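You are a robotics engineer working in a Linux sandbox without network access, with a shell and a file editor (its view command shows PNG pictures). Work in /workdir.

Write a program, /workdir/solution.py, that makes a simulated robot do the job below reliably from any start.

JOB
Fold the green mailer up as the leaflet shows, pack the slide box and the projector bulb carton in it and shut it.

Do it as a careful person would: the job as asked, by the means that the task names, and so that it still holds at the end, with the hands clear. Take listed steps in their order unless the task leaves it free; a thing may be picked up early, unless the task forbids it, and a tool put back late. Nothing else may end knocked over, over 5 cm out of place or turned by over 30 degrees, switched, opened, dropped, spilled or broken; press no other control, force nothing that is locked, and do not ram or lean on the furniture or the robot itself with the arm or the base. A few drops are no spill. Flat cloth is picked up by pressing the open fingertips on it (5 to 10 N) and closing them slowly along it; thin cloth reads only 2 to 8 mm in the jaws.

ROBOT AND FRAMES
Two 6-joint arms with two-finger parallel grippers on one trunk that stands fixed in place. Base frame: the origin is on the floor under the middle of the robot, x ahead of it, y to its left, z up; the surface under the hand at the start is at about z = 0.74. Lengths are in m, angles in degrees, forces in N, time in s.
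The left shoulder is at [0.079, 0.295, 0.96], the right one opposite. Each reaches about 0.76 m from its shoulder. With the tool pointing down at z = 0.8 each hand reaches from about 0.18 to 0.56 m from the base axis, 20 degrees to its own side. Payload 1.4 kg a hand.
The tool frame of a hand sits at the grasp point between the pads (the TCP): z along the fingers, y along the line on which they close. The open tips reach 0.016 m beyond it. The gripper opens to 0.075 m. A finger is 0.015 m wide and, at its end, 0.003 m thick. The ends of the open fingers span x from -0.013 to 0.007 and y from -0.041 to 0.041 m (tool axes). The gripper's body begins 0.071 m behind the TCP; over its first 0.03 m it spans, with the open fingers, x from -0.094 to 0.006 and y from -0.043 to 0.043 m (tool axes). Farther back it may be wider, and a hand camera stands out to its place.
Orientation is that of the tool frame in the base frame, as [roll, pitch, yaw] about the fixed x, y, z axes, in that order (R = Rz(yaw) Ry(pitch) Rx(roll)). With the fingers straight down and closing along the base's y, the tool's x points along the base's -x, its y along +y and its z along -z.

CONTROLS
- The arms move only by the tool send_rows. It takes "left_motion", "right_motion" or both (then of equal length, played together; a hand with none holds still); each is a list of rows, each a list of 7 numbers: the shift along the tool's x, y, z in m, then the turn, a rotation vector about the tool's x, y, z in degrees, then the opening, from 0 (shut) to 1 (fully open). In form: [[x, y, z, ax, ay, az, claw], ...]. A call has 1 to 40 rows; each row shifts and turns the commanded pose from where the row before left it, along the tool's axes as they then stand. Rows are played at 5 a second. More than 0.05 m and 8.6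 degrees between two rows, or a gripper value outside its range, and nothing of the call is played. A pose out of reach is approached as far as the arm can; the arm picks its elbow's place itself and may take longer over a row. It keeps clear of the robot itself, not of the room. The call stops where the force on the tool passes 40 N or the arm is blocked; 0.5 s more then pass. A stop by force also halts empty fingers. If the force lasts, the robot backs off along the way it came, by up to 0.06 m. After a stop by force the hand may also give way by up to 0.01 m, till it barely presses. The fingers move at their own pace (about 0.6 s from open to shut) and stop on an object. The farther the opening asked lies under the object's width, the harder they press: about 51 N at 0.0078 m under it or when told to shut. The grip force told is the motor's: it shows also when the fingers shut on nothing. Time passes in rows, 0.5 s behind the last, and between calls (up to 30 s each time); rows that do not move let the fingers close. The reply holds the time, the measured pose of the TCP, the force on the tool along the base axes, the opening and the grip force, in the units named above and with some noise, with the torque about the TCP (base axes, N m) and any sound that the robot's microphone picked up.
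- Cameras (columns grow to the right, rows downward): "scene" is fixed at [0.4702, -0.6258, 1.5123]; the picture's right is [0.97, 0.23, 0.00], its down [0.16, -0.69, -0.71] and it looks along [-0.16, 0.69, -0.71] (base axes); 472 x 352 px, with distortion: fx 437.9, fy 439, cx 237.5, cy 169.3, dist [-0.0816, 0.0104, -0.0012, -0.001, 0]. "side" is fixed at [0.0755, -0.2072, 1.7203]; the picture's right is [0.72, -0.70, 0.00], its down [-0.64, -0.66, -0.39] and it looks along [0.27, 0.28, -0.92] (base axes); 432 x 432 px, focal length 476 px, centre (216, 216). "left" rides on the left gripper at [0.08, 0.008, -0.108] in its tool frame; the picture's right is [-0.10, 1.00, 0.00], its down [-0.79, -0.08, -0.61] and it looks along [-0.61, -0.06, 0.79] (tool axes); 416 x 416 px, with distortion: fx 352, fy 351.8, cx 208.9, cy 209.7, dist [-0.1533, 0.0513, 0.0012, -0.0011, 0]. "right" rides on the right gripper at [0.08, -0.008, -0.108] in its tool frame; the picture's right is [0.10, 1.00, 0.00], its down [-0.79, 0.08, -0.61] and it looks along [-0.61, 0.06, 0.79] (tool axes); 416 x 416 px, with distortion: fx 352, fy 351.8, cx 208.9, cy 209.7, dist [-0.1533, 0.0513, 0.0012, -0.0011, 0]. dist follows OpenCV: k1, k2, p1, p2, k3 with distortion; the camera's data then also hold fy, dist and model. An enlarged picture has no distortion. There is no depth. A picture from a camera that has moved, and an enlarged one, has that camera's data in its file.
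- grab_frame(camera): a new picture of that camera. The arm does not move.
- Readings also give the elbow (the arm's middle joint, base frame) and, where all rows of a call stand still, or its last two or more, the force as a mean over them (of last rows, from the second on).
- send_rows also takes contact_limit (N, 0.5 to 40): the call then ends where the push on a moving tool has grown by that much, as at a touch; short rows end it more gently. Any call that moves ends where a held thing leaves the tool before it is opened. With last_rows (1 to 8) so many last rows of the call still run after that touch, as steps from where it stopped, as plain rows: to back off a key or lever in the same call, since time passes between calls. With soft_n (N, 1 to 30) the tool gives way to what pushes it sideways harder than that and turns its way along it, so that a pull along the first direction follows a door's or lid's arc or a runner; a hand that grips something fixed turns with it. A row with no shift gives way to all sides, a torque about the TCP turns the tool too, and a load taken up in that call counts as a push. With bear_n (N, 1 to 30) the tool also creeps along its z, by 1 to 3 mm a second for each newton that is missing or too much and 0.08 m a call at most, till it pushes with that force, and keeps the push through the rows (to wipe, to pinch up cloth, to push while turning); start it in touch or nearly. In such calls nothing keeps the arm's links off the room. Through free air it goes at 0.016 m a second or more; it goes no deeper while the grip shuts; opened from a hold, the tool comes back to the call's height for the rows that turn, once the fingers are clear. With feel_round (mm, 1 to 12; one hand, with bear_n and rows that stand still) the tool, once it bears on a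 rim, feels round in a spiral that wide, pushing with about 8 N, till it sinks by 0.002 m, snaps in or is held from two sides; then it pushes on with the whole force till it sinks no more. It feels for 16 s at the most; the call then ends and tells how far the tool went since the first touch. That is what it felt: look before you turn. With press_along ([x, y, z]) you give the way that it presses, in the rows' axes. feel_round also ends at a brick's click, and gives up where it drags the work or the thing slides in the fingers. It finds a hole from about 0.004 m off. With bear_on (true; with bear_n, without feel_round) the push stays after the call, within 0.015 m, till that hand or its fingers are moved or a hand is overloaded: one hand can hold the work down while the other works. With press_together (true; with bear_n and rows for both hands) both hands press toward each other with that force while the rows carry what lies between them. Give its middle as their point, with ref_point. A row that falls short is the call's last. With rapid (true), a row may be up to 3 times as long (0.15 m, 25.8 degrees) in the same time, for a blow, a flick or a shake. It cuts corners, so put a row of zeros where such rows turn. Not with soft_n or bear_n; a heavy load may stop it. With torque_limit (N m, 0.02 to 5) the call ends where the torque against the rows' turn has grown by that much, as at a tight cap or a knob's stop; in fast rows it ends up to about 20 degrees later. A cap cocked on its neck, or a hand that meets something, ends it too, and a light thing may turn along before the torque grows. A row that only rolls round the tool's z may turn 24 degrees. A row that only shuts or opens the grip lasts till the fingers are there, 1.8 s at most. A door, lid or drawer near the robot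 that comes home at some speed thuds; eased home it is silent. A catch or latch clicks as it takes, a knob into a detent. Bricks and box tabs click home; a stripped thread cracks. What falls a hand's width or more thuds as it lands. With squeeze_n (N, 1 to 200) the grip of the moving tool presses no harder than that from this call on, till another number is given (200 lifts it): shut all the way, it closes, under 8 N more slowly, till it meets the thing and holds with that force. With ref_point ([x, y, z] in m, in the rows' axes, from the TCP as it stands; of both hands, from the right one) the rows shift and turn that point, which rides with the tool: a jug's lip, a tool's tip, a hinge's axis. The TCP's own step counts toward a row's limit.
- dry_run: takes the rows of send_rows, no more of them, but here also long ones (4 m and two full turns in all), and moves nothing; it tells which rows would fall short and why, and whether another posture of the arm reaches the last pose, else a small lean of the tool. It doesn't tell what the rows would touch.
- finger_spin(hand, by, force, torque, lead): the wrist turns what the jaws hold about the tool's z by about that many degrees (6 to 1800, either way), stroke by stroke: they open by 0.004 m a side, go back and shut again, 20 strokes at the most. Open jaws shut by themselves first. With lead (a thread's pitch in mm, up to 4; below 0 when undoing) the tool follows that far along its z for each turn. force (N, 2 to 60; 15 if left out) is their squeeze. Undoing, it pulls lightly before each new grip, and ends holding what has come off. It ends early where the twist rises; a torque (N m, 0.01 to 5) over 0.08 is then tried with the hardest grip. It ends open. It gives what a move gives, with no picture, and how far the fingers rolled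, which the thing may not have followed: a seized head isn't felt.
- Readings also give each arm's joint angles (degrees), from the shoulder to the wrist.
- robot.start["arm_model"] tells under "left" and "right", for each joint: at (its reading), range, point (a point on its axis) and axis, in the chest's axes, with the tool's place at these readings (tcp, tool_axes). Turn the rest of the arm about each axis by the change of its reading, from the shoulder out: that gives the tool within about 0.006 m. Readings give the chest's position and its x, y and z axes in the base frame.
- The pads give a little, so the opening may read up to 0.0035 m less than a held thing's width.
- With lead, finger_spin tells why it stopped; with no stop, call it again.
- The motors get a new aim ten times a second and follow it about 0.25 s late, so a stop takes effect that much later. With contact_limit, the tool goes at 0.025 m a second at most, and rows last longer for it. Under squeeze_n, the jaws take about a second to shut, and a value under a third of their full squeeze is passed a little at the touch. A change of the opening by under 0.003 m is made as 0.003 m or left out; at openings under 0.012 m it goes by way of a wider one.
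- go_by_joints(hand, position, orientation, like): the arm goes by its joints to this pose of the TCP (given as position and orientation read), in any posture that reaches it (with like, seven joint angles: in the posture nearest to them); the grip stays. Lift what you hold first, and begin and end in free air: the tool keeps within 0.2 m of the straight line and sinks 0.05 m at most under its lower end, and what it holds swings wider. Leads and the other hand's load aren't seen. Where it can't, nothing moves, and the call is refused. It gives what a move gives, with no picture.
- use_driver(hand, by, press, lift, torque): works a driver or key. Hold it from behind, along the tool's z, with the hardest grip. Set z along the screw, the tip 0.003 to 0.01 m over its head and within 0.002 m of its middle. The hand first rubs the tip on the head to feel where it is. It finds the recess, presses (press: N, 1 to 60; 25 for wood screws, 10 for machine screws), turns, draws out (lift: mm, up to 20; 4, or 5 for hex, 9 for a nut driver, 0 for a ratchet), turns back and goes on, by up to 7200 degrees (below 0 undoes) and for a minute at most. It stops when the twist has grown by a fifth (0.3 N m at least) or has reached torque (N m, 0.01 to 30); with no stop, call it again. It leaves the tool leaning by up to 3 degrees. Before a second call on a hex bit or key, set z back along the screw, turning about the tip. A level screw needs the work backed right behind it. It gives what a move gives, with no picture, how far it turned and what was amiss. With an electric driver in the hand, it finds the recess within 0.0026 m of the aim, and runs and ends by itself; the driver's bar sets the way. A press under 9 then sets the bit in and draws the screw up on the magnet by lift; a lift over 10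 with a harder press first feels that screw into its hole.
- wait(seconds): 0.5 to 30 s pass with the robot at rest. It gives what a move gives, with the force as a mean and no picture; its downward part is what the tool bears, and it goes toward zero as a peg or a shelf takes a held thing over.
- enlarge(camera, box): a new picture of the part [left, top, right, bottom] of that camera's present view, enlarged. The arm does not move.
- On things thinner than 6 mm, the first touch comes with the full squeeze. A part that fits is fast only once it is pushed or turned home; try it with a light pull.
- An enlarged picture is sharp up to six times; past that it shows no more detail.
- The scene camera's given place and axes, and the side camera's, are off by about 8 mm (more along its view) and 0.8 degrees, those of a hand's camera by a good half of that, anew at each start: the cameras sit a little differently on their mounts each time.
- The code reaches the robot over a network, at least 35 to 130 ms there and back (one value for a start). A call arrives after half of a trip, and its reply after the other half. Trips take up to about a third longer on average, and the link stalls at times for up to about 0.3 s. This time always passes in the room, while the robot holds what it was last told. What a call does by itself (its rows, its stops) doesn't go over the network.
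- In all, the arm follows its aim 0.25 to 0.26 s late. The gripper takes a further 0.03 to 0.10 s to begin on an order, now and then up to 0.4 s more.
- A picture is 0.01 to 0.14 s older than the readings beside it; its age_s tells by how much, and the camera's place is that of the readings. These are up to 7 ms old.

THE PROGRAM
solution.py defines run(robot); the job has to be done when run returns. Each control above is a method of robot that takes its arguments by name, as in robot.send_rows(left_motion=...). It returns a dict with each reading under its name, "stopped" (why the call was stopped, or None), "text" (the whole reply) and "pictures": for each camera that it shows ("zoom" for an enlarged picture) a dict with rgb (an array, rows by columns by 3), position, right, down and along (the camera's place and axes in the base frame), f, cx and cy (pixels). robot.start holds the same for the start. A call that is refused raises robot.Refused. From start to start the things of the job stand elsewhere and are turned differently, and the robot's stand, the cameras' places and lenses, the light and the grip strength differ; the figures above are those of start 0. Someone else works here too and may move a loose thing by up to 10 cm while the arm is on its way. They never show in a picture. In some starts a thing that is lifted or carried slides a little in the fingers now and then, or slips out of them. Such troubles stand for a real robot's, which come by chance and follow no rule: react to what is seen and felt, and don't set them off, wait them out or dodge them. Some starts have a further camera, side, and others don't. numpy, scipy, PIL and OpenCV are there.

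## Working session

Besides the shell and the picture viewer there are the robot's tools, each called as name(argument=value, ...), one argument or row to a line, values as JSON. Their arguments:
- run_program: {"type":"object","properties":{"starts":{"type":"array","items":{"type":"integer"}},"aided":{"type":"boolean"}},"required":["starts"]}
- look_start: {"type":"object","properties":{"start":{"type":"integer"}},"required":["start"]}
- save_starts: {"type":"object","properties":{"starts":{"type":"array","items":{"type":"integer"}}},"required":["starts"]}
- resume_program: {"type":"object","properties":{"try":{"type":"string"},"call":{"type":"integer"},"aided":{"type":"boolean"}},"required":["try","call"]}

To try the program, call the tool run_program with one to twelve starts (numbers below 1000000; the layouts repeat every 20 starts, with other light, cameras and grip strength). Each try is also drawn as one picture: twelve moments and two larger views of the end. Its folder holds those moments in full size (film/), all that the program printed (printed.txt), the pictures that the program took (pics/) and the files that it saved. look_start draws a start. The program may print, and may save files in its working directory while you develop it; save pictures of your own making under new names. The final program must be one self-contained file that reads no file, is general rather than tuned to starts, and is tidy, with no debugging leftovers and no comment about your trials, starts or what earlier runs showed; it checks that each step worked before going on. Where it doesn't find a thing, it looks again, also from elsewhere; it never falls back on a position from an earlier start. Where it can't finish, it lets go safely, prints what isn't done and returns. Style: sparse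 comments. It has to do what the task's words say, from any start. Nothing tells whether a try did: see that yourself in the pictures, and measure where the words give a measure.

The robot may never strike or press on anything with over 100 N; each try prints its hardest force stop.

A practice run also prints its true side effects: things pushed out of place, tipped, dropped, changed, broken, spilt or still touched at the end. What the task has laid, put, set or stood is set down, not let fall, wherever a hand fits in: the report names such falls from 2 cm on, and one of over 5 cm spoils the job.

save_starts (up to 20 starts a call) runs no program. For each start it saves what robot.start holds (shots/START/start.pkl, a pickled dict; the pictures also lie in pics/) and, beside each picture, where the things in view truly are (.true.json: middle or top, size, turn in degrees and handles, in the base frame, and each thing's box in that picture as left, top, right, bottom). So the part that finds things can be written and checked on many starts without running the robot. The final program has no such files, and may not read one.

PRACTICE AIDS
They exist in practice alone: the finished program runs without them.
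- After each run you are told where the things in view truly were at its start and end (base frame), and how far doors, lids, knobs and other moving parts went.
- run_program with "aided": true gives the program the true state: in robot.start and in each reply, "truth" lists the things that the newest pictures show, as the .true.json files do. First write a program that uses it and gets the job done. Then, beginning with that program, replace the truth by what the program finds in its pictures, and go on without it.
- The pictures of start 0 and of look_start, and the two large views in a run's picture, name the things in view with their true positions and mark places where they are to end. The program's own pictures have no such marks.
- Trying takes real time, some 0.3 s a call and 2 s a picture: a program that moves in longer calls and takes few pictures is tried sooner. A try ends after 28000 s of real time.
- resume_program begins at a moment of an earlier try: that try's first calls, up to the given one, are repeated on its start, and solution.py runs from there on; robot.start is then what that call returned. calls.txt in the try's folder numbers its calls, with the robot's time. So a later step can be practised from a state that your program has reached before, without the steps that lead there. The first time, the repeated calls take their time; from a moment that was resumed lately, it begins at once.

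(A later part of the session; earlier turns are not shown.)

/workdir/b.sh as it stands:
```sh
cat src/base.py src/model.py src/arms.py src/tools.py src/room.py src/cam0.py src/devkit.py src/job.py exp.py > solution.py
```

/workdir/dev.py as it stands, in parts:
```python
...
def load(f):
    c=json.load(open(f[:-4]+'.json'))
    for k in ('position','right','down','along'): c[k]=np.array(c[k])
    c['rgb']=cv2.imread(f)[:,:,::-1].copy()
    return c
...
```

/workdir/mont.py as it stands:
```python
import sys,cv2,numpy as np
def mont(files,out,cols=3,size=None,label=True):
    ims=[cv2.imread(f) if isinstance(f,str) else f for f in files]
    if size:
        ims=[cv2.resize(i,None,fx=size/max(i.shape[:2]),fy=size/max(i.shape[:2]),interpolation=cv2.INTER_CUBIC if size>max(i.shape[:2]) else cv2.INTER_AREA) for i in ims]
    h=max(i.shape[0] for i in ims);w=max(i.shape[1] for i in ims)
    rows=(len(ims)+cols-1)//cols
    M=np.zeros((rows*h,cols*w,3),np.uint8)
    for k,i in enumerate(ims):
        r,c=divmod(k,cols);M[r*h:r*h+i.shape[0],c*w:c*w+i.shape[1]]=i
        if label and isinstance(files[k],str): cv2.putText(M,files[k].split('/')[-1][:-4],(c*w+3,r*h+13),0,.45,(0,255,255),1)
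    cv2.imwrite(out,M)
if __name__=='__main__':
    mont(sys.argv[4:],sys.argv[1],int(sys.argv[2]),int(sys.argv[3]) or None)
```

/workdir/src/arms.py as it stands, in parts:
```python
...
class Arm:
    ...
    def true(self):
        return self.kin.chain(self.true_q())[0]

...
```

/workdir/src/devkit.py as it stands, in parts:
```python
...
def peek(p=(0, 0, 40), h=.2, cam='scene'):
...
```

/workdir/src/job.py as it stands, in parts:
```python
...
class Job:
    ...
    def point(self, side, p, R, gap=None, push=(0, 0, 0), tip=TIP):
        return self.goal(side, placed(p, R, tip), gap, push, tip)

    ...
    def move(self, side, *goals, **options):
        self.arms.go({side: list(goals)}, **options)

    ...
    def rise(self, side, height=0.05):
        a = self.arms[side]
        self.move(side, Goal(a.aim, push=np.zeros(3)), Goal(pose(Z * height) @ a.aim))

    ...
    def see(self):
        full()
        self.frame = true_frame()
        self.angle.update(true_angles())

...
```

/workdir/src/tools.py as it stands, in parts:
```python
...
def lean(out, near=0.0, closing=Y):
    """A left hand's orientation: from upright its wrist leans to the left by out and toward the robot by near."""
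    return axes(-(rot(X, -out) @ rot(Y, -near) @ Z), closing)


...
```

```bash
cd /workdir; cat src/job.py; cat src/devkit.py
```

```text
def pad(gap):
    """The inner corner of the outer finger's tip, as a point of a left hand."""
    return np.array([0, gap / 2, 0.016])


def behind(end, degrees, r, v, off):
    """The point off mm outside the back wall (end 1) or the front wall (end -1), r from its crease."""
    c, s = np.cos(np.radians(degrees)), np.sin(np.radians(degrees))
    return np.array([end * (51.7 + r * c + off * s), v, r * s - off * c])


def fold_force(end, degrees, r, rest=0.0, down=0.0):
    """What it takes to hold a wall there, plus a share of that toward the crease."""
    a = np.radians(degrees)
    force = 4.7 * np.clip(degrees - rest, 0, 0.45 * degrees + 3) / r
    return force * np.array([-end * (np.sin(a) + down * np.cos(a)), 0, np.cos(a) - down * np.sin(a)])


def slack(goal):
    goal.push = np.zeros(3)
    return goal


class Job:
    def __init__(self, robot):
        self.robot, self.arms = robot, Arms(robot)
        self.frame = np.eye(4)
        self.angle = dict.fromkeys(CREASES, 0.0)

    def goal(self, side, T, gap=None, push=(0, 0, 0), tip=TIP):
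        """A goal given for the left hand in the mailer's frame; the right hand takes its mirror image."""
        flip = np.array([1, 1 if side == "left" else -1, 1])
        return Goal(self.frame @ sided(side, T), gap, self.frame[:3, :3] @ (flip * push), flip * tip)

    def point(self, side, p, R, gap=None, push=(0, 0, 0), tip=TIP):
        return self.goal(side, placed(p, R, tip), gap, push, tip)

    def where(self, side, tip=TIP):
        """Where a point of the hand is, in mm and as a left hand would have it."""
        return 1000 * at(sided(side, inv(self.frame) @ self.arms[side].true()), tip)

    def move(self, side, *goals, **options):
        self.arms.go({side: list(goals)}, **options)

    def press(self, side, force=18):
        """Bears down where the hand is, as hard as its soft wrist allows."""
        a = self.arms[side]
        give = np.degrees(np.abs(a.torques(a.aim_q, np.r_[Z, np.cross(a.aim[:3, :3] @ TIP, Z)])[1] / STIFF)).max()
        self.move(side, Goal(push=-Z * min(force, 10 / give)))

    def hold(self, side, u, v, R, gap=0.06):
        self.move(side, self.point(side, (u, v, 40), R, gap), self.point(side, (u, v, 14), R), step=0.025)
        self.move(side, self.point(side, (u, v, 2), R), step=0.004)
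        self.press(side)
        self.held = (side, self.arms[side].true(), self.frame, self.arms[side].push[:3])

    def carried(self):
        """The mailer's frame, as it has given with the hand that holds it."""
        side, was, frame, _ = self.held
        now = self.arms[side].true()
        shift = (at(now, TIP) - at(was, TIP)) * [1, 1, 0]
        return pose(shift) @ about(at(was, TIP), Z, swing(was[:3, 1], now[:3, 1], Z)) @ frame

    def against(self, side, goals, **options):
        """Moves one hand while the holding hand takes up its push."""
        holder, was, _, bear = self.held
        braces = []
        for g in goals:
            level = g.push * [1, 1, 0]
            braces.append(Goal(push=bear - 0.7 * level, twist=-0.7 * np.cross(at(g.T, g.tip) - at(was, TIP), level)[2]))
        self.arms.go({side: goals, holder: braces}, **options)

    def fold(self, side, name, finger, first):
        """Bends a wall as far over as it goes, so that it springs back to about upright."""
        for asked in (156, 166, 172):
            self.against(side, [finger(a) for a in np.linspace(first, asked, 2 + int((asked - first) / 8))])
            full()
            log(f'fold {asked:.0f}', side)
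            self.arms.wait(15)
            first = 65
            self.against(side, [slack(finger(a)) for a in np.linspace(asked, first, 5)[1:]])
            self.see()
            log('rest', side)
            if self.angle[name] > 77:
                return
        raise Trouble(f"the {name} wall does not stay up")

    def rise(self, side, height=0.05):
        a = self.arms[side]
        self.move(side, Goal(a.aim, push=np.zeros(3)), Goal(pose(Z * height) @ a.aim))

    def drag(self, side, target, u=-10):
        """Slides the mailer under two fingertips, which creep ahead of it on the way."""
        a, R = self.arms[side], lean(18, 0, X)
        for _ in range(6):
            miss, askew = target[:3, 3] - self.frame[:3, 3], swing(self.frame[:3, 0], target[:3, 0], Z)
            log(f'drag {f3(miss)} {askew:.1f}')
            if np.linalg.norm(miss) < 0.007 and abs(askew) < 2.5:
                return
            self.travel(side, self.point(side, (u, 0, 14), R).T, 0.06, 0.79)
            self.move(side, self.point(side, (u, 0, 2), R), Goal(push=-9 * Z), step=0.004)
            self.move(side, Goal(push=4 * unit(miss) - 9 * Z), Goal(pose(0.35 * miss + 0.002 * unit(miss)) @ target @ inv(self.frame) @ a.aim), step=0.012, turn=3)
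            self.move(side, Goal(pose((at(a.true(), TIP) - at(a.aim, TIP)) * [1, 1, 0]) @ a.aim, push=-5 * Z))
            self.rise(side, 0.03)
            self.see()
        raise Trouble("the mailer does not slide into place")

    def pry(self, side, u, v, inward, degrees, margin=5, out=0):
        """Lifts a flat flap. One fingertip stands beyond its crease, the other pad grips its edge, and the hand rocks over."""
        way = -1 if inward @ X > 0.5 else 1
        axis, upright = np.cross(Z, inward), rot(X, -out) @ axes(-Z, -way * inward)
        R, toe = rot(axis, -3) @ upright, pad(way * FULL)
        start = np.array([u, v, out / 9 - 1.5]) - margin * inward
        foot = start + 75 * inward + 3 * Z
        self.move(side, self.point(side, start + 40 * Z, R, FULL, tip=toe), self.point(side, start + 10 * Z, R, tip=toe))
        self.move(side, self.point(side, start, R, tip=toe), self.point(side, start + 55 * inward + 2.5 * Z, R, push=-(25 - out / 4) * Z, tip=pad(-way * 0.035)), step=0.004)
        log('pry0', side)

        def rocked(a):
            return self.point(side, foot, rot(axis, a) @ upright, 0.045, -(22 - out / 5) * Z, pad(-way * (FULL - margin / 1000)))

        self.move(side, Goal(gap=0.045), rocked(1), turn=0.5, squeeze_n=8)
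        log('pry1', side)
        self.move(side, rocked(4), rocked(degrees), turn=7, rest=8, squeeze_n=14)
        peek((u, v if side == "left" else -v, 20), 0.1)
        log('pry2', side)
        self.move(side, Goal(gap=self.arms[side].opening + 0.005, push=np.zeros(3)), Goal(pose(0.03 * Z) @ self.arms[side].aim), squeeze_n=200)
        self.see()
        log('pry3', side)

    def reaches(self, side, *poses):
        return all(self.arms[side].kin.solve(pose(Z * lift) @ T)[1] > 4 for T in poses for lift in (0, 0.07))

    def grasp(self, side, places, steep=False):
        return next((G for G in grasps(steep) if self.reaches(side, *(T @ G for T in places))), None)

    def travel(self, side, T, gap=None, height=0.86):
        """Goes up, across and down to T."""
        a = self.arms[side]
        way = [pose(Z * max(0, height - P[2, 3])) @ P for P in (a.aim, T)]
        self.move(side, *[Goal(P, gap) for P in way if a.kin.solve(P)[1] > 0], Goal(T, gap))

    def pick(self, side, name, G):
        T, width = self.item[name] @ G, SIZE[name][1]
        self.travel(side, pose(0.04 * Z) @ T, min(FULL, width + 0.022))
        self.move(side, Goal(T), step=0.01)
        self.move(side, Goal(gap=0), rest=7, squeeze_n=15)
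        log('picked', side)
        if abs(self.arms[side].opening - width) > 0.006:
            raise Trouble(f"the {name} is not in the hand")

    def put(self, side, name, T):
        self.move(side, Goal(pose(0.012 * Z) @ T), step=0.02)
        self.move(side, Goal(T, push=-2 * Z), step=0.004)
        log('put', side)
        self.move(side, Goal(gap=SIZE[name][1] + 0.005, push=np.zeros(3)), rest=2, squeeze_n=200)

    def clear(self, needed, wanted):
        """Takes the items off the ground that is needed, and if it can off the ground that is wanted later."""
        for name in self.item:
            side = "left" if self.item[name][1, 3] > 0 else "right"
            if Ground(needed).around(footprint(name, self.item[name])) > 0.01 and self.grasp(side, [self.item[name]], True) is not None:
                continue
            others = [footprint(n, T, 0.02) for n, T in self.item.items() if n != name]
            options = ((spot, self.grasp(side, [self.item[name], spot]))
                       for ground in (Ground(needed + wanted + others), Ground(needed + others))
                       for place in spots(side) if ground.around(footprint(name, place)) > 0.014
                       for spot in (place, place @ pose(R=rot(Z, 180))))
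            spot, G = next((o for o in options if o[1] is not None), (None, None))
            if spot is None:
                raise Trouble(f"there is no place for the {name}")
            self.pick(side, name, G)
            self.travel(side, pose(0.04 * Z) @ spot @ G, height=0.83)
            self.put(side, name, spot @ G)
            self.move(side, Goal(pose(0.07 * Z) @ spot @ G))
            self.item[name] = spot

    def survey(self):
        for s in SIDES:
            self.arms[s].offset = np.array(CAL[18][s])
            self.arms[s].resync()
        self.frame = true_frame()
        self.item = {n: pose([*t["centre"][:2], TABLE], rot(Z, t["yaw"])) for n in SIZE for t in RB.truth if t["name"].endswith(n)}

    def see(self):
        full()
        self.frame = true_frame()
        self.angle.update(true_angles())

    def square(self):
        self.clear(sweep(self.frame, HOME), ELBOW_ROOM)
        self.clear(sweep(self.frame, HOME) + ELBOW_ROOM, [])
        self.drag("right", HOME)

    def pry_back(self):
        self.move("right", self.point("right", (0, 200, 100), lean(20, 0, X)))
        self.pry("left", 113, 107, -X, 48, 4)

    def raise_back(self):
        gap = 0.06
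        tip = pad(gap)

        def finger(a, v=66):
            return self.point("left", behind(1, a, 55, v, 2), aimed(81, 5, np.clip(a - 42, 0, 62)), gap, fold_force(1, a, 55, 15), tip)

        self.move("left", self.point("left", (70, 165, 70), aimed(30, 25), gap, tip=tip), self.point("left", (105, 150, 25), aimed(72, 5), tip=tip))
        self.hold("right", -24, 62, lean(42, 0, X), 0.05)
        self.move("left", *[self.point("left", p, aimed(t, 5), tip=tip) for p, t in (((105, 135, 6), 72), ((105, 105, 10), 76), ((105, 66, 15), 80))], step=0.008)
        self.against("left", [finger(a) for a in np.linspace(25, 120, 13)])
        self.arms.wait(8)
        full()
        log('raised', 'left')
        self.against("left", [slack(g) for g in (finger(80), finger(65), finger(50), finger(50, 150))])
        self.rise("right", 0.03)
        self.move("left", self.point("left", (20, 230, 120), lean(30, 0, X)))
        self.see()
        log('out', 'left')

    def over_back(self):
        def finger(a, v=64, off=6):
            R = aimed(*(np.interp(a, (50, 57, 70, 90, 110, 140), k) for k in ((79, 78, 69, 65, 52, 45), (-9, -15, -23, -27, -37, -46), (0, -3, -14, -3, -4, 0))))
            return self.point("left", behind(1, a, 52, v, off), R, 0, fold_force(1, a, 52, 55, np.interp(a, (70, 90), (0, 0.3))))

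        self.hold("right", -10, 155, lean(42, 0, X), 0.07)
        self.see()
        first = max(46, self.angle["back"])
        self.move("left", self.point("left", (85, 180, 50), aimed(70, -5), 0), finger(first, 150, 11), finger(first, 64, 8), step=0.02)
        log('in', 'left')
        self.fold("left", "back", finger, first + 4)
        self.move("left", self.point("left", (90, 160, 70), aimed(55, -10)), self.point("left", (0, 230, 120), lean(20, 0, X)))
        self.rise("right", 0.06)

    def shift(self):
        self.drag("right", WORK, -20)
        self.move("right", self.point("right", (-10, 170, 80), lean(40, 0, X)))

    def pry_front(self):
        self.pry("left", -116.3, 66, X, 33, 4)
        self.pry("left", -115, 66, X, 33, 4)

    def fold_front(self):
        def finger(a, back=0):
            flank = np.radians(max(a, 76))
            p = behind(-1, a, 64.6, -45, 5 + back) + 12 * np.array([np.cos(flank), 0, -np.sin(flank)])
            force = fold_force(-1, a, 55, 10, np.interp(a, (10, 50, 80), (1.5, 0.7, 0.3)))
            return self.point("left", np.maximum(p, (-200, -100, 4)), lean(10, np.interp(a, (50, 150), (30, 20)), X), 0, force)

        self.hold("right", -10, 170, lean(42, 0, X), 0.07)
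        self.travel("left", pose(-0.012 * X) @ finger(self.angle["front"]).T, 0, 0.83)
        peek((-60, 0, 30), 0.15)
        log('front', 'left')
        self.against("left", [finger(a) for a in range(int(self.angle["front"]), 60, 6)])
        peek((-60, 0, 30), 0.15)
        log('front', 'left')
        self.fold("left", "front", finger, 60)
        self.rise("left", 0.06)
        self.see()
        log('out', 'left')

    def ear(self, side, wall):
        """Turns an ear in and presses it against its wall, so that it springs back to about square.
        Only the fingertip touches it, low down, as the wall would give otherwise."""
        end, name = (1 if wall == "back" else -1), f"left {wall} ear"
        tilts, yaws = ((-5, -5, 0, 19), (45, 55, 75, 75)) if wall == "back" else ((12, 12, 3, -10), (70,) * 4)

        def finger(a, shift=(0, 0, 0)):
            T = panel_poses(np.eye(4), {wall: 78, name: a})[name]
            tilt, yaw = (np.interp(a, (0, 45, 100, 160), k) for k in (tilts, yaws))
            p = np.maximum(1000 * at(T, mm(end * 69, 112, -6)), (-99, 0, 15)) + shift
            force = np.interp(a, (-10, 10, 50, 80, 170), (0, 3, 3, 1.8, 1.8))
            return self.point(side, p, rot(X, -37) @ rot(Y, -tilt) @ rot(Z, yaw) @ lean(0), 0, force * T[:3, 2])

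        self.move(side, finger(-25, (0, 75, 80)), finger(-25, (10 * end, 45, 15)))
        self.move(side, finger(-25, (10 * end, 0, 0)), finger(-20), step=0.015)
        for asked in (175,):
            self.against(side, [finger(a) for a in np.linspace(-10, asked, 21)])
            RB.grab_frame(camera=other(side))
            log('ear', side)
            self.arms.wait(2)
            self.against(side, [slack(finger(a)) for a in np.linspace(asked, 70, 12)[1:]] + [slack(finger(65, (0, 65, 85)))])
            self.see()
            log('rest')

    def ears(self, side):
        """The other hand stands in the box, where its fingers also keep the walls from passing upright."""
        holder, R = other(side), lean(15, 0, X)
        self.move(side, self.point(side, (-30, 210, 120), lean(30)))
        self.rise(holder, max(0, 0.84 - self.arms[holder].aim[2, 3]))
        self.move(holder, self.point(holder, (-5, 120, 100), R, 0.05), self.point(holder, (0, 45, 90), R))
        self.hold(holder, 0, 45, R, FULL)
        self.see()
        log('braced')
        self.ear(side, "back")
        self.ear(side, "front")

    def left_ears(self):
        self.ears("left")

    def right_ears(self):
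        self.rise("right", 0.09)
        self.ears("right")

    def pry_side(self, side):
        self.move(side, self.point(side, (-28, 185, 100), lean(0)))
        for _ in range(2):
            self.pry(side, -28, 218.3, -Y, 28, 4)

    def pry_right(self):
        self.rise("left", 0.09)
        self.move("left", self.point("left", (-20, 170, 110), lean(15, 0, X)))
        self.pry_side("right")

    def roll(self, side):
        holder = other(side)

        def finger(v, z, out, gap=0.0, push=(0, 0)):
            return self.point(side, (-25, v, z), lean(out), gap, (0, *push), pad(-gap))

        self.move(side, finger(235, 40, 40), finger(222, 5, 40))
        self.move(holder, self.point(holder, (-25, 120, 100), lean(10), 0), self.point(holder, (-25, 38, 90), lean(10)))
        self.hold(holder, -25, 38, lean(10), 0)
        path = []
        for a in range(5, 100, 10):
            r, c, s = np.interp(a, (5, 45, 95), (124, 112, 104)), np.cos(np.radians(a)), np.sin(np.radians(a))
            path.append(finger(83.3 + r * c, r * s - 4, 40, push=np.array([-s, c]) * min(a / 30, 1.3)))
        for a, out, gap in ((125, 32, 0), (145, 22, 0.02), (165, 12, 0.045), (180, 5, 0.06), (200, 0, 0.058), (220, 0, 0.048), (235, 0, 0.039)):
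            c, s = np.cos(np.radians(a)), np.sin(np.radians(a))
            r = np.interp(a, (180, 235), (43, 55))
            path.append(finger(78 + r * c + 3 * s, 65 + r * s - 3 * c, out, gap, np.array([-s, c]) * 2.5 * (a < 210)))
        for k, g in enumerate(path):
            self.against(side, [g])
            RB.grab_frame(camera='side')
            A = true_angles()
            print(k, [round(A.get(f'{side} {n}', -99)) for n in ('outer', 'top', 'inner')], f3(at(self.arms[side].true(), TIP) - at(self.arms[side].aim, TIP)), end=' ')
            if k in (4, 9, 13):
                peek((0, -80, 50), 0.15)
        peek((0, -80, 50), 0.15)
        self.move(side, finger(50, 12, 0, 0.035), finger(62, 10, 0, 0.023), finger(75, 10, 0, 0.01), step=0.004, squeeze_n=20)
        print(self.arms.now["text"][:300])
        full()
        log('closed', side)
        self.move(side, Goal(gap=0), rest=5)
        print(self.arms.now["text"][:300])
        full()
        log('squeezed', side)
        self.move(side, Goal(gap=0.035), rest=3, squeeze_n=200)
        self.rise(side, 0.08)
        self.see()
        log('left', side)

    def roll_right(self):
        self.roll("right")

    STAGES = "survey square pry_back raise_back over_back shift pry_front fold_front left_ears right_ears pry_right roll_right".split()


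def run(robot):
    done = begin(robot, Job)
    stages = Job.STAGES[Job.STAGES.index(done) + 1:] if done else Job.STAGES
    try:
        for name in stages:
            getattr(JOB, name)()
            save(name)
    except Trouble as e:
        print("TROUBLE", e)
        peek()
        log('end')


import pickle, glob, os
CAL = {18: {'left': [0.81, 0.56, -1.57, 1.56, 4.57, -1.37], 'right': [1.22, -0.5, -0.09, -1.26, 1.27, -0.28]},
       15: {'left': [-0.53, -0.36, -0.32, -1.53, -0.05, -1.85], 'right': [-0.09, -0.51, 0.12, -3.15, -1.98, -2.06]}}


class Counted:
    def __init__(self, robot, n=0):
        self.robot, self.n, self.start, self.Refused, self.truth, self.time = robot, n, robot.start, robot.Refused, robot.start.get('truth', []), robot.start['time']

    def __getattr__(self, name):
        def call(**k):
            self.n += 1
            r = getattr(self.robot, name)(**k)
            self.truth, self.time = r.get('truth', self.truth), r.get('time', self.time)
            return r
        return call


def nick(n):
    n = n.replace("green mailer", "").replace("wall", "").replace("flap", "").strip()
    return "".join(w[0].upper() if w in ("left", "right") else w[:2] for w in n.split())


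def true_frame():
    for t in RB.truth:
        if t["name"] == "green mailer":
            return pose([*t["centre"][:2], 0.7415], rot(Z, (t["yaw"] + 180) % 180 - 90))


def angles():
    s = " ".join(f"{nick(t['name'])}={t['now']:.0f}" for t in sorted(RB.truth, key=lambda t: t["name"]) if "now" in t and t["name"].startswith("green") and abs(t["now"]) > 0.6)
    m = [t for t in RB.truth if t["name"] == "green mailer"]
    return s + (f" | {m[0]['centre']} y{(m[0]['yaw']+180)%180-90:.0f} t{m[0]['tilt']}" if m else "")


def f3(v, k=1000):
    return "[" + " ".join(f"{x*k:.0f}" for x in v) + "]"


def log(tag, s=None):
    if s is None:
        return print(tag, angles())
    a, Mi = JOB.arms[s], inv(JOB.frame)
    print(tag, s[0], f3(at(Mi @ a.aim, TIP)), 'e', f3(at(Mi @ a.true(), TIP) - at(Mi @ a.aim, TIP)), f3(Mi[:3, :3] @ turn_of(a.true()[:3, :3] @ a.aim[:3, :3].T), 1),
          f'g{a.opening*1000:.1f}', angles())


def peek(p=(0, 0, 40), h=.2, cam='scene'):
    c = CAMS[cam]
    P = at(JOB.frame, np.array(p) / 1000)
    u, v = project(c, P)
    r = c["f"] * h / ((P - c["position"]) @ c["along"])
    H, W = c["rgb"].shape[:2]
    return RB.enlarge(camera=cam, box=[int(max(0, u - r)), int(max(0, v - r)), int(min(W, u + r)), int(min(H, v + r))])


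def true_angles():
    out = {}
    for t in RB.truth:
        if "now" in t and t["name"].startswith("green mailer "):
            n = t["name"][13:].replace(" wall top", " top").replace(" wall", "").replace("lid wing", "wing").replace(" flap", "").replace("lid tuck", "tuck")
            out[n] = t["now"]
    return out


def full(cams=('side', 'left', 'right')):
    T, P = {}, {}
    for c in cams:
        P[c] = RB.grab_frame(camera=c)['pictures'][c]
        T.update({t['name']: t for t in RB.truth})
    P['zoom'] = peek((20, 0, 50), 0.25)['pictures']['zoom']
    T.update({t['name']: t for t in RB.truth})
    RB.truth = list(T.values())
    pickle.dump((P, RB.truth, {s: (JOB.arms[s].read, JOB.arms[s].q, JOB.arms[s].push, JOB.arms[s].true(), JOB.arms[s].opening) for s in SIDES}), open(f'view_{RB.n:03d}.pkl', 'wb'))


def save(name):
    arms = JOB.arms
    arms.wait(0.5)
    robot, now, jr = arms.robot, arms.now, JOB.robot
    arms.robot = JOB.robot = arms.now = None
    pickle.dump((RB.n, RB.time, name, CAMS, {k: v for k, v in JOB.__dict__.items() if k != 'arms'},
                 {s: {k: v for k, v in arms[s].__dict__.items() if k != 'kin'} for s in SIDES}, MODEL), open(f'ck_{name}.pkl', 'wb'))
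    arms.robot, arms.now, JOB.robot = robot, now, jr
    print(f'== {name} done at call {RB.n}, t={RB.time:.0f}')


def begin(robot, cls):
    """Returns the name of the last stage that is done."""
    global RB, JOB, CAMS, MODEL
    done = None
    if robot.start['time'] > 0:
        best = None
        for f in sorted(glob.glob('/workdir/runs/*/ck_*.pkl'), reverse=True):
            ck = pickle.load(open(f, 'rb'))
            if abs(ck[1] - robot.start['time']) < 0.02 and all(np.abs(ck[5][s]['read'][:3, 3] - robot.start[s + '_position']).max() < 5e-4 for s in SIDES):
                best = ck
                break
        n, _, done, CAMS, job, arms, MODEL = best
        robot.start['arm_model'] = MODEL
        RB = Counted(robot, n)
        JOB = cls(RB)
        JOB.__dict__.update({k: v for k, v in job.items() if k != 'robot'})
        for s in SIDES:
            JOB.arms[s].__dict__.update(arms[s])
            JOB.arms[s].push = np.r_[JOB.arms[s].push, 0, 0, 0][:6]
    else:
        RB, CAMS, MODEL = Counted(robot), robot.start['pictures'], robot.start['arm_model']
        JOB = cls(RB)
    return done
```

```bash
cd /workdir; ls runs | tail -8; ls runs/092_start18 runs/092_start18/pics; cat show.sh; ls v | head -50; python3 -c "
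import json;d=json.load(open('start0/pics/000_scene.true.json')) if False else None
"; ls shots/18 shots/18/pics
```

```text
085_start18
086_start18
087_start18
088_start18
089_start18
090_start18
091_start18
092_start18
runs/092_start18:
calls.txt
ck_seat.pkl
film
film.png
pics
printed.txt
solution.py
view_290.pkl
view_295.pkl
view_307.pkl

runs/092_start18/pics:
339_side.json
339_side.png
340_left.json
340_left.png
341_right.json
341_right.png
342_zoom.json
342_zoom.png
344_side.json
344_side.png
345_left.json
345_left.png
346_right.json
346_right.png
347_zoom.json
347_zoom.png
351_side.json
351_side.png
353_side.json
353_side.png
355_side.json
355_side.png
356_side.json
356_side.png
357_left.json
357_left.png
358_right.json
358_right.png
359_zoom.json
359_zoom.png
#!/bin/bash
# show.sh cols size n : montage of last n pics of last run
d=$(ls -d runs/* | tail -1); date +%T
python3 mont.py v/a.png $1 $2 $(ls $d/pics/*.png | tail -$3)
a.png
b.png
c.txt
cal_011_start15.pkl
cal_011_start18.pkl
dry.pkl
scene.png
side.png
shots/18:
pics
start.pkl

shots/18/pics:
000_left.json
000_left.png
000_left.true.json
000_right.json
000_right.png
000_right.true.json
000_scene.json
000_scene.png
000_scene.true.json
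000_side.json
000_side.png
000_side.true.json
```

```bash
cd /workdir; python3 - <<'E'
import pickle
P,T,A=pickle.load(open('runs/092_start18/view_307.pkl','rb'))
for t in T:
    print(t)
E
./show.sh 2 600 4
```

```text
{'name': 'green mailer', 'centre': [0.403, -0.035, 0.742], 'size': [0.166, 0.103, 0.003], 'yaw': -94.0, 'tilt': 0, 'foot_top_z': [0.74, 0.743]}
{'name': 'slide box', 'centre': [0.461, 0.286, 0.749], 'size': [0.1, 0.054, 0.019], 'yaw': -1.0, 'tilt': 0, 'foot_top_z': [0.74, 0.759]}
{'name': 'green mailer inside', 'top': [0.407, -0.035, 0.743], 'size': [0.122, 0.076], 'yaw': -94.0}
{'name': 'projector bulb carton', 'centre': [0.543, -0.367, 0.749], 'size': [0.085, 0.04, 0.019], 'yaw': -74.0, 'tilt': 0, 'foot_top_z': [0.74, 0.759]}
{'name': 'green mailer right wall top', 'centre': [0.397, -0.115, 0.808], 'moves': 'turns', 'axis': [-1.0, 0.07, 0.0], 'pivot': [0.397, -0.118, 0.806], 'now': 69.4, 'shut_open': [90.0, 0.0]}
{'name': 'green mailer right inner wall', 'centre': [0.398, -0.111, 0.777], 'handles': [[0.398, -0.111, 0.753]], 'moves': 'turns', 'axis': [-1.0, 0.07, 0.0], 'pivot': [0.398, -0.112, 0.809], 'now': 109.4, 'shut_open': [90.0, 0.0]}
{'name': 'green mailer right outer wall', 'centre': [0.397, -0.118, 0.774], 'moves': 'turns', 'axis': [-1.0, 0.07, 0.0], 'pivot': [0.397, -0.118, 0.741], 'now': 89.9, 'shut_open': [90.0, 0.0]}
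{'name': 'green mailer right front ear', 'centre': [0.365, -0.113, 0.775], 'handles': [[0.382, -0.114, 0.773]], 'moves': 'turns', 'axis': [-0.11, 0.01, 0.99], 'pivot': [0.342, -0.111, 0.775], 'now': 89.5, 'shut_open': [90.0, 0.0]}
{'name': 'green mailer front wall', 'centre': [0.348, -0.031, 0.773], 'moves': 'turns', 'axis': [0.07, 1.0, 0.0], 'pivot': [0.352, -0.031, 0.741], 'now': 84.0, 'shut_open': [90.0, 0.0]}
{'name': 'green mailer right lid wing', 'centre': [0.464, -0.136, 0.855], 'handles': [[0.464, -0.16, 0.864]], 'moves': 'turns', 'axis': [-0.15, 0.01, -0.99], 'pivot': [0.466, -0.112, 0.854], 'now': 0.1, 'shut_open': [90.0, 0.0]}
{'name': 'green mailer back wall', 'centre': [0.459, -0.039, 0.774], 'moves': 'turns', 'axis': [-0.07, -1.0, 0.0], 'pivot': [0.454, -0.039, 0.742], 'now': 82.0, 'shut_open': [90.0, 0.0]}
{'name': 'green mailer lid', 'centre': [0.471, -0.04, 0.855], 'moves': 'turns', 'axis': [-0.07, -1.0, 0.0], 'pivot': [0.463, -0.039, 0.806], 'now': -0.6, 'shut_open': [90.0, 0.0]}
{'name': 'green mailer left front ear', 'centre': [0.377, 0.047, 0.775], 'handles': [[0.394, 0.046, 0.773]], 'moves': 'turns', 'axis': [0.11, -0.01, -0.99], 'pivot': [0.354, 0.049, 0.775], 'now': 90.3, 'shut_open': [90.0, 0.0]}
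{'name': 'green mailer left back ear', 'centre': [0.442, 0.043, 0.775], 'handles': [[0.425, 0.044, 0.774]], 'moves': 'turns', 'axis': [0.14, -0.01, 0.99], 'pivot': [0.465, 0.041, 0.774], 'now': 88.5, 'shut_open': [90.0, 0.0]}
{'name': 'green mailer tuck flap', 'centre': [0.483, -0.041, 0.933], 'handles': [[0.486, -0.041, 0.954]], 'moves': 'turns', 'axis': [-0.07, -1.0, 0.0], 'pivot': [0.478, -0.041, 0.904], 'now': 0.0, 'shut_open': [90.0, 0.0]}
{'name': 'green mailer left outer wall', 'centre': [0.411, 0.081, 0.742], 'moves': 'turns', 'axis': [1.0, -0.07, 0.0], 'pivot': [0.409, 0.048, 0.742], 'now': 0.3, 'shut_open': [90.0, 0.0]}
01:29:01
```

View /workdir/v/a.png

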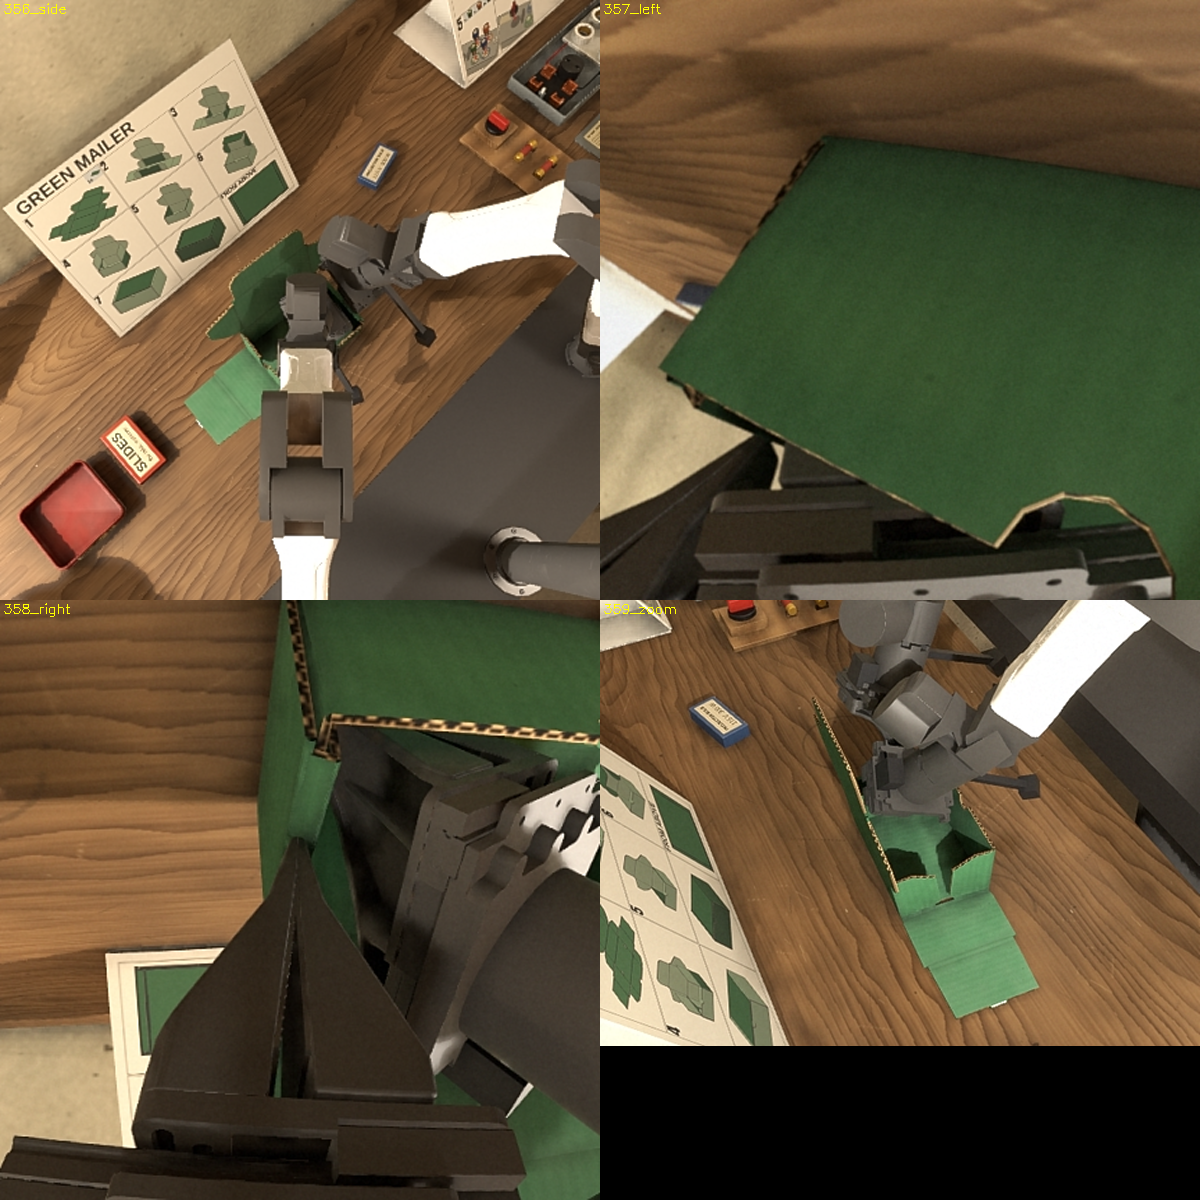

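```bash
cd /workdir; for r in 085 086 087 088 089 090 091 092; do echo "== $r"; cut -c1-900 runs/${r}_start18/printed.txt; done
```

```text
== 085
87 9 36
81 2 21
92 12 34 [-5 89 67] | 93 22 38 [-5 85 64] | 93 43 38 [-4 81 60] | 92 58 38 [-4 82 57] | raised r [-14 -74 59] e [6 3 5] [1 -1 -0] g28.1 ba=79 fr=84 Lbaea=88 Lfrea=90 Rbaea=98 Rfrea=107 Rin=38 Rou=92 Rto=58 | [0.402, -0.028, 0.741] y-3 t0
== raised done at call 263, t=406
92 70 36 [-9 -23 86] [-6 81 53] | 91 74 48 [-9 -27 43] [-9 80 48] | 91 75 74 [-9 -47 22] [-16 82 42] | 91 73 96 [-9 -65 13] [-17 82 42] | 90 69 105 [-11 -75 13] [-16 84 43] | 90 69 110 [-13 -79 7] [-17 84 43] | 90 69 110 [-11 -80 7] [-16 84 43] | held r [-11 -89 85] e [-1 -1 -1] [-0 -0 0] g28.1 ba=80 fr=84 Lbaea=88 Lfrea=90 li=-1 Rbaea=90 Rfrea=90 Rin=110 Rou=90 Rto=69 | [0.404, -0.034, 0.741] y-4 t0
== rolled done at call 284, t=423
5 90 69 110 [-12 79 68] | 10 90 69 110 [-11 79 68] | 15 90 69 110 [-11 78 69] | 20 90 69 110 [-11 79 68] | 25 90 69 110 [-13 79 64] | pressed r [-12 -79 69] e [-1 -0 -5] [-0 0 -0] g3.4 ba=81 fr=84 Lbaea=88 Lfrea=90 Rbaea=90 Rfrea=90 Rin=110 Rou=90 Rto=69 | [0.404, -0.034, 0.741] y-4 t0
== seat done at call 306, t=438
== 086
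free Lbaea=88 Lfrea=90 Lliwi=-1 Rbaea=87 Rfrea=89 Rin=66 Rou=52 Rto=42 | [0.403, -0.072, 0.741] y3 t0
193.71677328033877 36.37829964568857
-5.549058406575796 -2693.287792291858
== look done at call 322, t=450
== 087
5 90 69 110 [-12 77 70] | 10 90 69 110 [-11 76 70] | 15 90 69 110 [-11 75 71] | 20 90 69 109 [-12 76 70] | 25 90 70 109 [-13 76 67] | pressed r [-12 -78 70] e [-1 2 -3] [0 0 -0] g4.5 ba=81 fr=84 Lbaea=88 Lfrea=90 Rbaea=90 Rfrea=90 Rin=109 Rou=90 Rto=70 | [0.404, -0.034, 0.741] y-4 t0
== seat done at call 306, t=438
== 088
STOP left hand out of reach, approached as far as the arm can: row 1 (row 1: the arm would meet the other arm; short by 0.023 m and 3.0 degrees)
TROUBLE a move ended early: left hand out of reach, approached as far as the arm can: row 1 (row 1: the arm would meet the other arm; short by 0.023 m and 3.0 degrees)
end ba=81 fr=84 Lbaea=88 Lfrea=90 Rfrea=90 Rin=109 Rou=90 Rto=70 | [0.404, -0.034, 0.741] y-4 t0
== 089
12 2 90.0 68.8 110.2 [-12 76 69] [-12 -72 12]
9 5 90.1 68.0 112.0 [-14 76 69] [-13 -73 13]
9 8 90.2 67.9 112.0 [-14 75 69] [-15 -74 13]
STOP left hand out of reach, approached as far as the arm can: row 1 (row 1: the arm would meet the other arm; short by 0.012 m and 2.0 degrees)
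TROUBLE a move ended early: left hand out of reach, approached as far as the arm can: row 1 (row 1: the arm would meet the other arm; short by 0.012 m and 2.0 degrees)
end ba=81 fr=84 Lbaea=88 Lfrea=90 Rfrea=90 Rin=112 Rou=90 Rto=68 | [0.404, -0.034, 0.741] y-4 t0
== 090
12 2 90.0 67.8 111.6 [-11 77 69] [-12 -73 12]
9 6 90.0 67.8 112.1 [-12 76 69] [-13 -74 12]
15 6 90.0 67.8 112.2 [-11 76 70] [-13 -74 12]
20 5 90.0 68.1 111.8 [-13 77 68] [-13 -74 14]
25 3 90.0 69.0 111.0 [-13 78 65] [-12 -74 15]
30 2 90.0 70.2 109.8 [-12 78 66] [-11 -74 15]
pressed r [-12 -76 70] e [0 -1 -4] [-1 0 -0] g0.0 ba=81 fr=84 Lbaea=88 Lfrea=90 Rfrea=90 Rin=110 Rou=90 Rto=70 | [0.404, -0.035, 0.743] y-4 t1
== seat done at call 304, t=441
== 091
204.3122185505468 44.23500236914927
233.97165118404212 63.50409312829822
297.93668751591287 78.71151971667067
== look2 done at call 249, t=396
== 092
pushed r [57 -65 48] e [4 -2 -3] [-0 -2 0] g0.0 ba=87 fr=84 Lbaea=88 Lfrea=90 Lliwi=-1 Rfrea=90 Rin=111 Rou=90 Rto=68 | [0.403, -0.035, 0.741] y-4 t0
left r [-0 -150 95] e [0 1 0] [-0 -0 0] g0.0 ba=88 fr=84 Lbaea=88 Lfrea=90 Lliwi=-1 Rfrea=90 Rin=111 Rou=90 Rto=68 | [0.403, -0.035, 0.741] y-4 t0
89.9 69.3 109.5
16 89.9 69.4 109.4 [-11 75 70]
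22 89.9 69.4 109.4 [-12 76 68]
pressed r [-12 -77 69] e [-0 1 -1] [0 -0 0] g0.0 ba=82 fr=84 Lbaea=88 Lfrea=90 Rfrea=90 Rin=109 Rou=90 Rto=69 | [0.403, -0.035, 0.742] y-4 t0
== seat done at call 308, t=444
```

```bash
cd /workdir; ls runs/091_start18/pics runs/086_start18/pics | grep png; python3 mont.py v/a.png 3 500 $(ls runs/091_start18/pics/*.png | head -6)
```

```text
360_zoom.png
361_zoom.png
362_zoom.png
363_zoom.png
366_side.png
367_left.png
368_right.png
369_zoom.png
370_zoom.png
371_zoom.png
374_left.png
291_left.png
293_left.png
294_zoom.png
296_left.png
297_zoom.png
```

View /workdir/v/a.png

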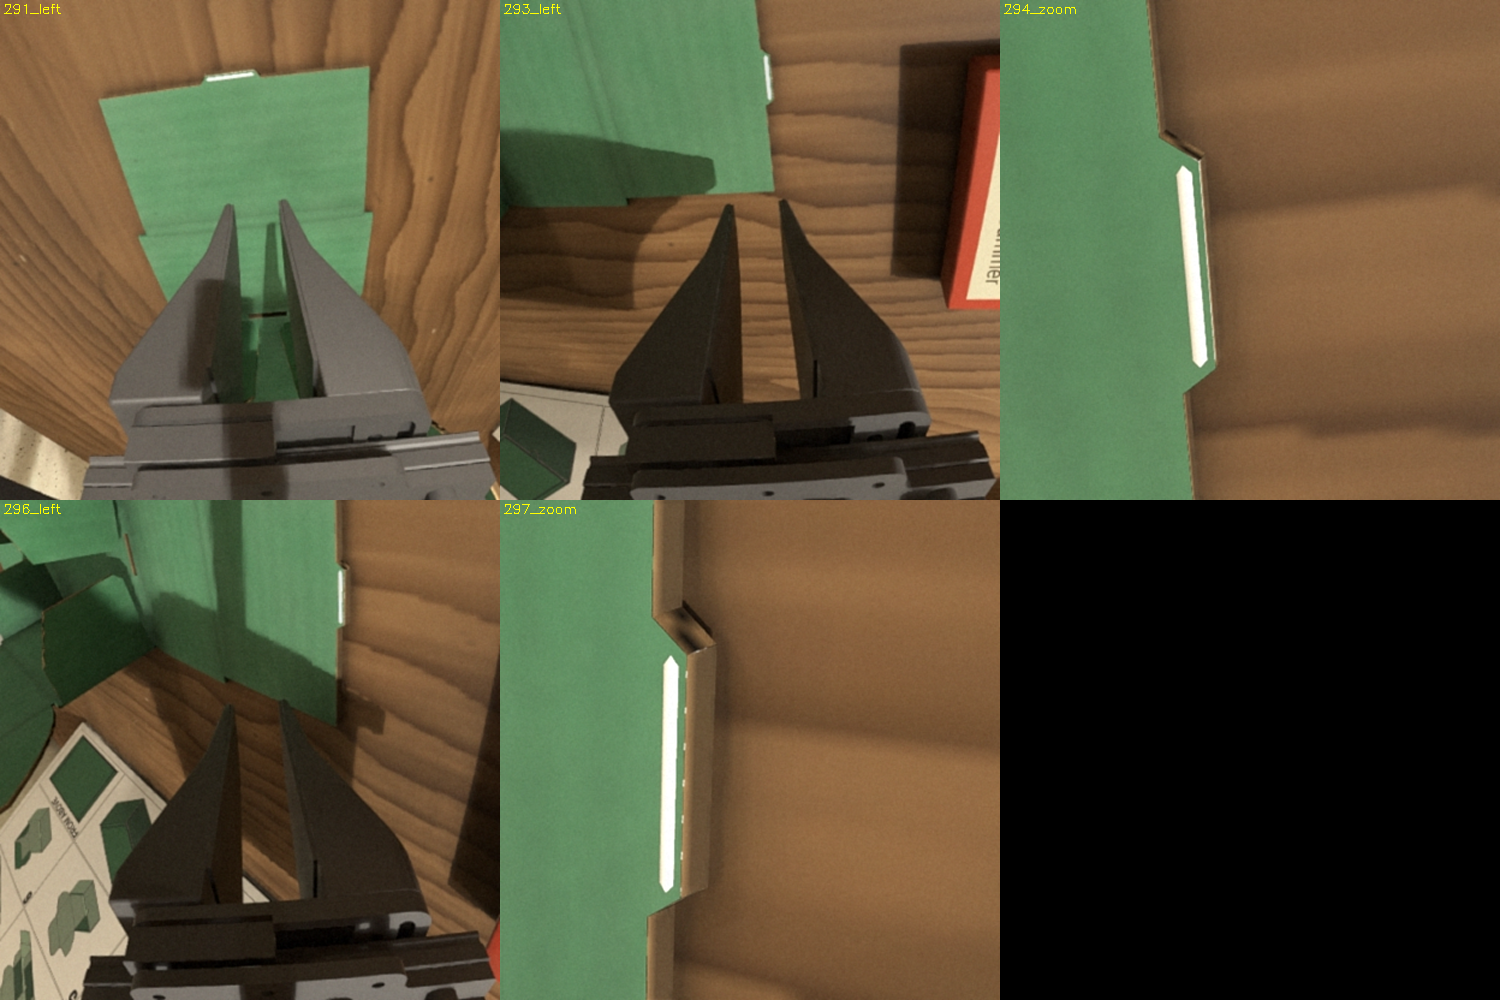

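```bash
cd /workdir; python3 mont.py v/a.png 3 500 runs/086_start18/pics/{360,361,362,363,370,371}_zoom.png; ls runs | head -100 | tr '\n' ' '
```

```text
002_start0 003_start0 004_start0 005_start15 006_start18 007_start18 008_start18 009_start18 010_start18 011_start15 011_start18 012_start18 013_start18 014_start18 015_start18 016_start18 017_start18 018_start18 019_start18 020_start18 021_start18 021_start3 022_start18 023_start18 024_start18 025_start18 026_start18 027_start18 028_start18 029_start18 030_start18 031_start18 032_start18 033_start18 034_start18 035_start18 036_start18 037_start18 038_start18 039_start18 040_start18 041_start18 042_start18 043_start18 044_start18 045_start18 046_start18 047_start18 048_start18 049_start18 050_start18 051_start18 052_start18 053_start18 054_start18 055_start18 056_start18 057_start18 058_start18 059_start18 060_start18 061_start18 062_start18 063_start18 064_start18 065_start18 066_start18 067_start18 068_start18 069_start18 070_start18 071_start18 072_start18 073_start18 074_start18 075_start18 076_start18 077_start18 078_start18 079_start18 080_start18 081_start18 082_start18 083_start18 084_start18 085_start18 086_start18 087_start18 088_start18 089_start18 090_start18 091_start18 092_start18 
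```

View /workdir/v/a.png

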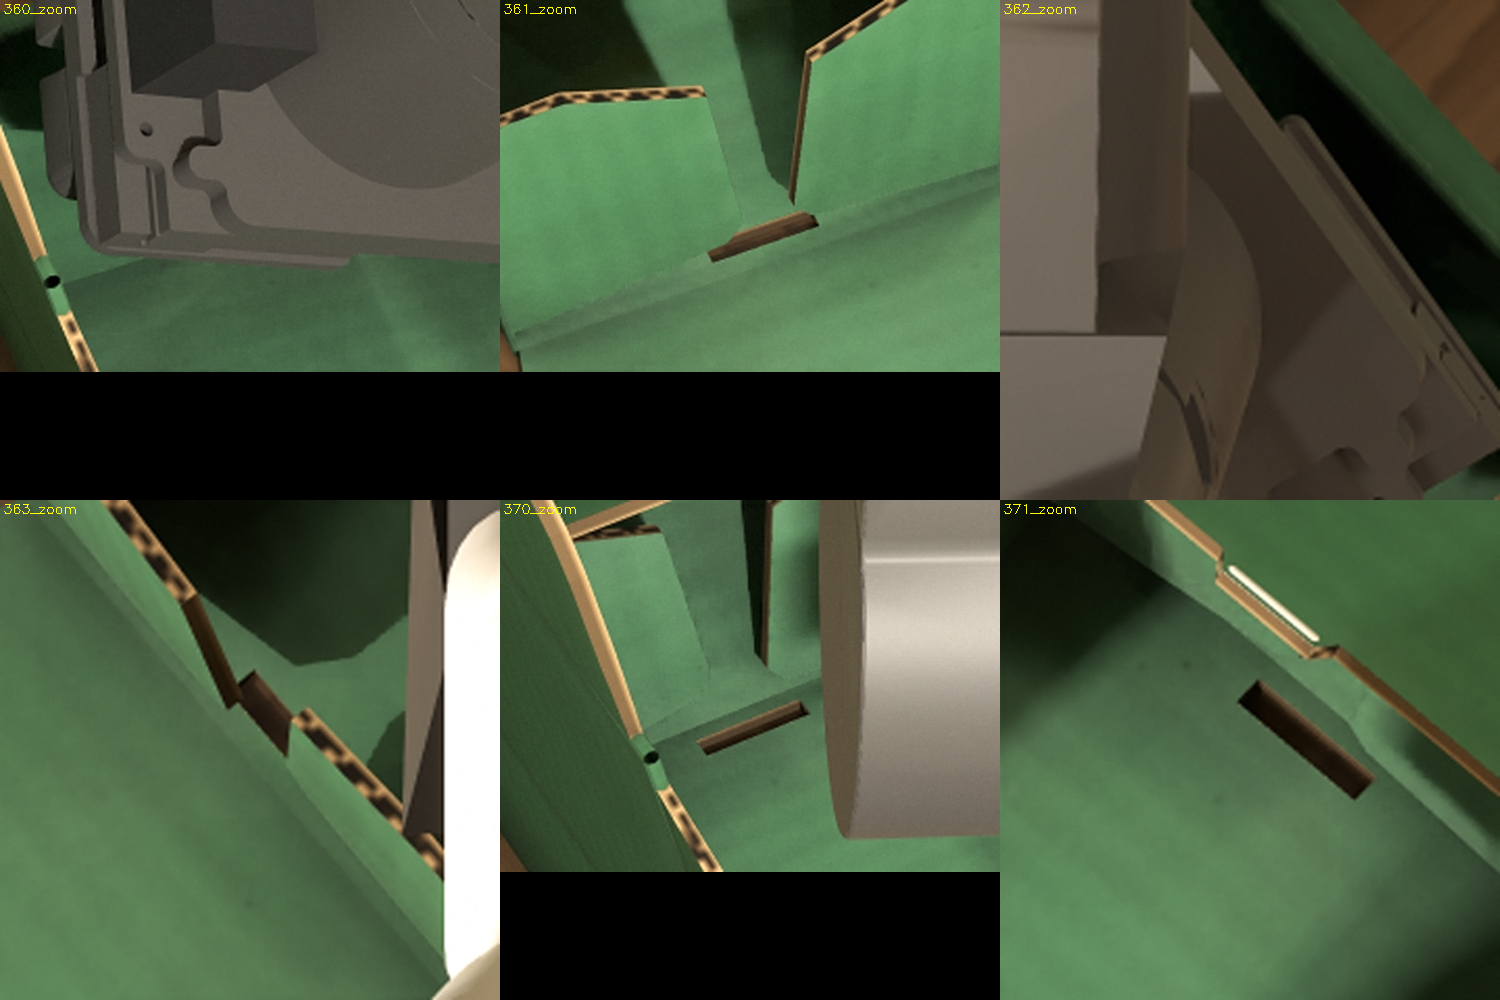

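```bash
cd /workdir; cp exp.py exp_roll.py; cat > exp.py <<'E'


def measure(self):
    self.rise("right", 0.1)
    self.move("right", self.point("right", (-20, 280, 150), lean(20)))
    self.see()
    for p in ((0, 76, 2), (0, -76, 2), (50, 148, 2), (50, -148, 2), (0, 220, 2), (0, -220, 2)):
        peek(p, 0.035, 'scene')
    print(self.frame)


Job.measure = measure
Job.STAGES = ["survey", "square", "measure"]
E
sh b.sh; cat src/cam0.py
```

```text
def project(cam, P):
    d = np.asarray(P, float) - cam["position"]
    z = d @ cam["along"]
    x, y = d @ cam["right"] / z, d @ cam["down"] / z
    if "dist" in cam:
        k1, k2, p1, p2, k3 = cam["dist"]
        r2 = x * x + y * y
        g = 1 + r2 * (k1 + r2 * (k2 + r2 * k3))
        x, y = x * g + 2 * p1 * x * y + p2 * (r2 + 2 * x * x), y * g + p1 * (r2 + 2 * y * y) + 2 * p2 * x * y
    return np.stack([cam["cx"] + cam["f"] * x, cam["cy"] + cam.get("fy", cam["f"]) * y], -1)


def zoom(robot, name, P, half):
    cam = robot.start["pictures"].get(name) or CAMS[name]
    u, v = project(cam, P)
    r = cam["f"] * half / ((np.asarray(P) - cam["position"]) @ cam["along"])
    h, w = cam["rgb"].shape[:2]
    return robot.enlarge(camera=name, box=[int(max(0, u - r)), int(max(0, v - r)), int(min(w, u + r)), int(min(h, v + r))])
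```

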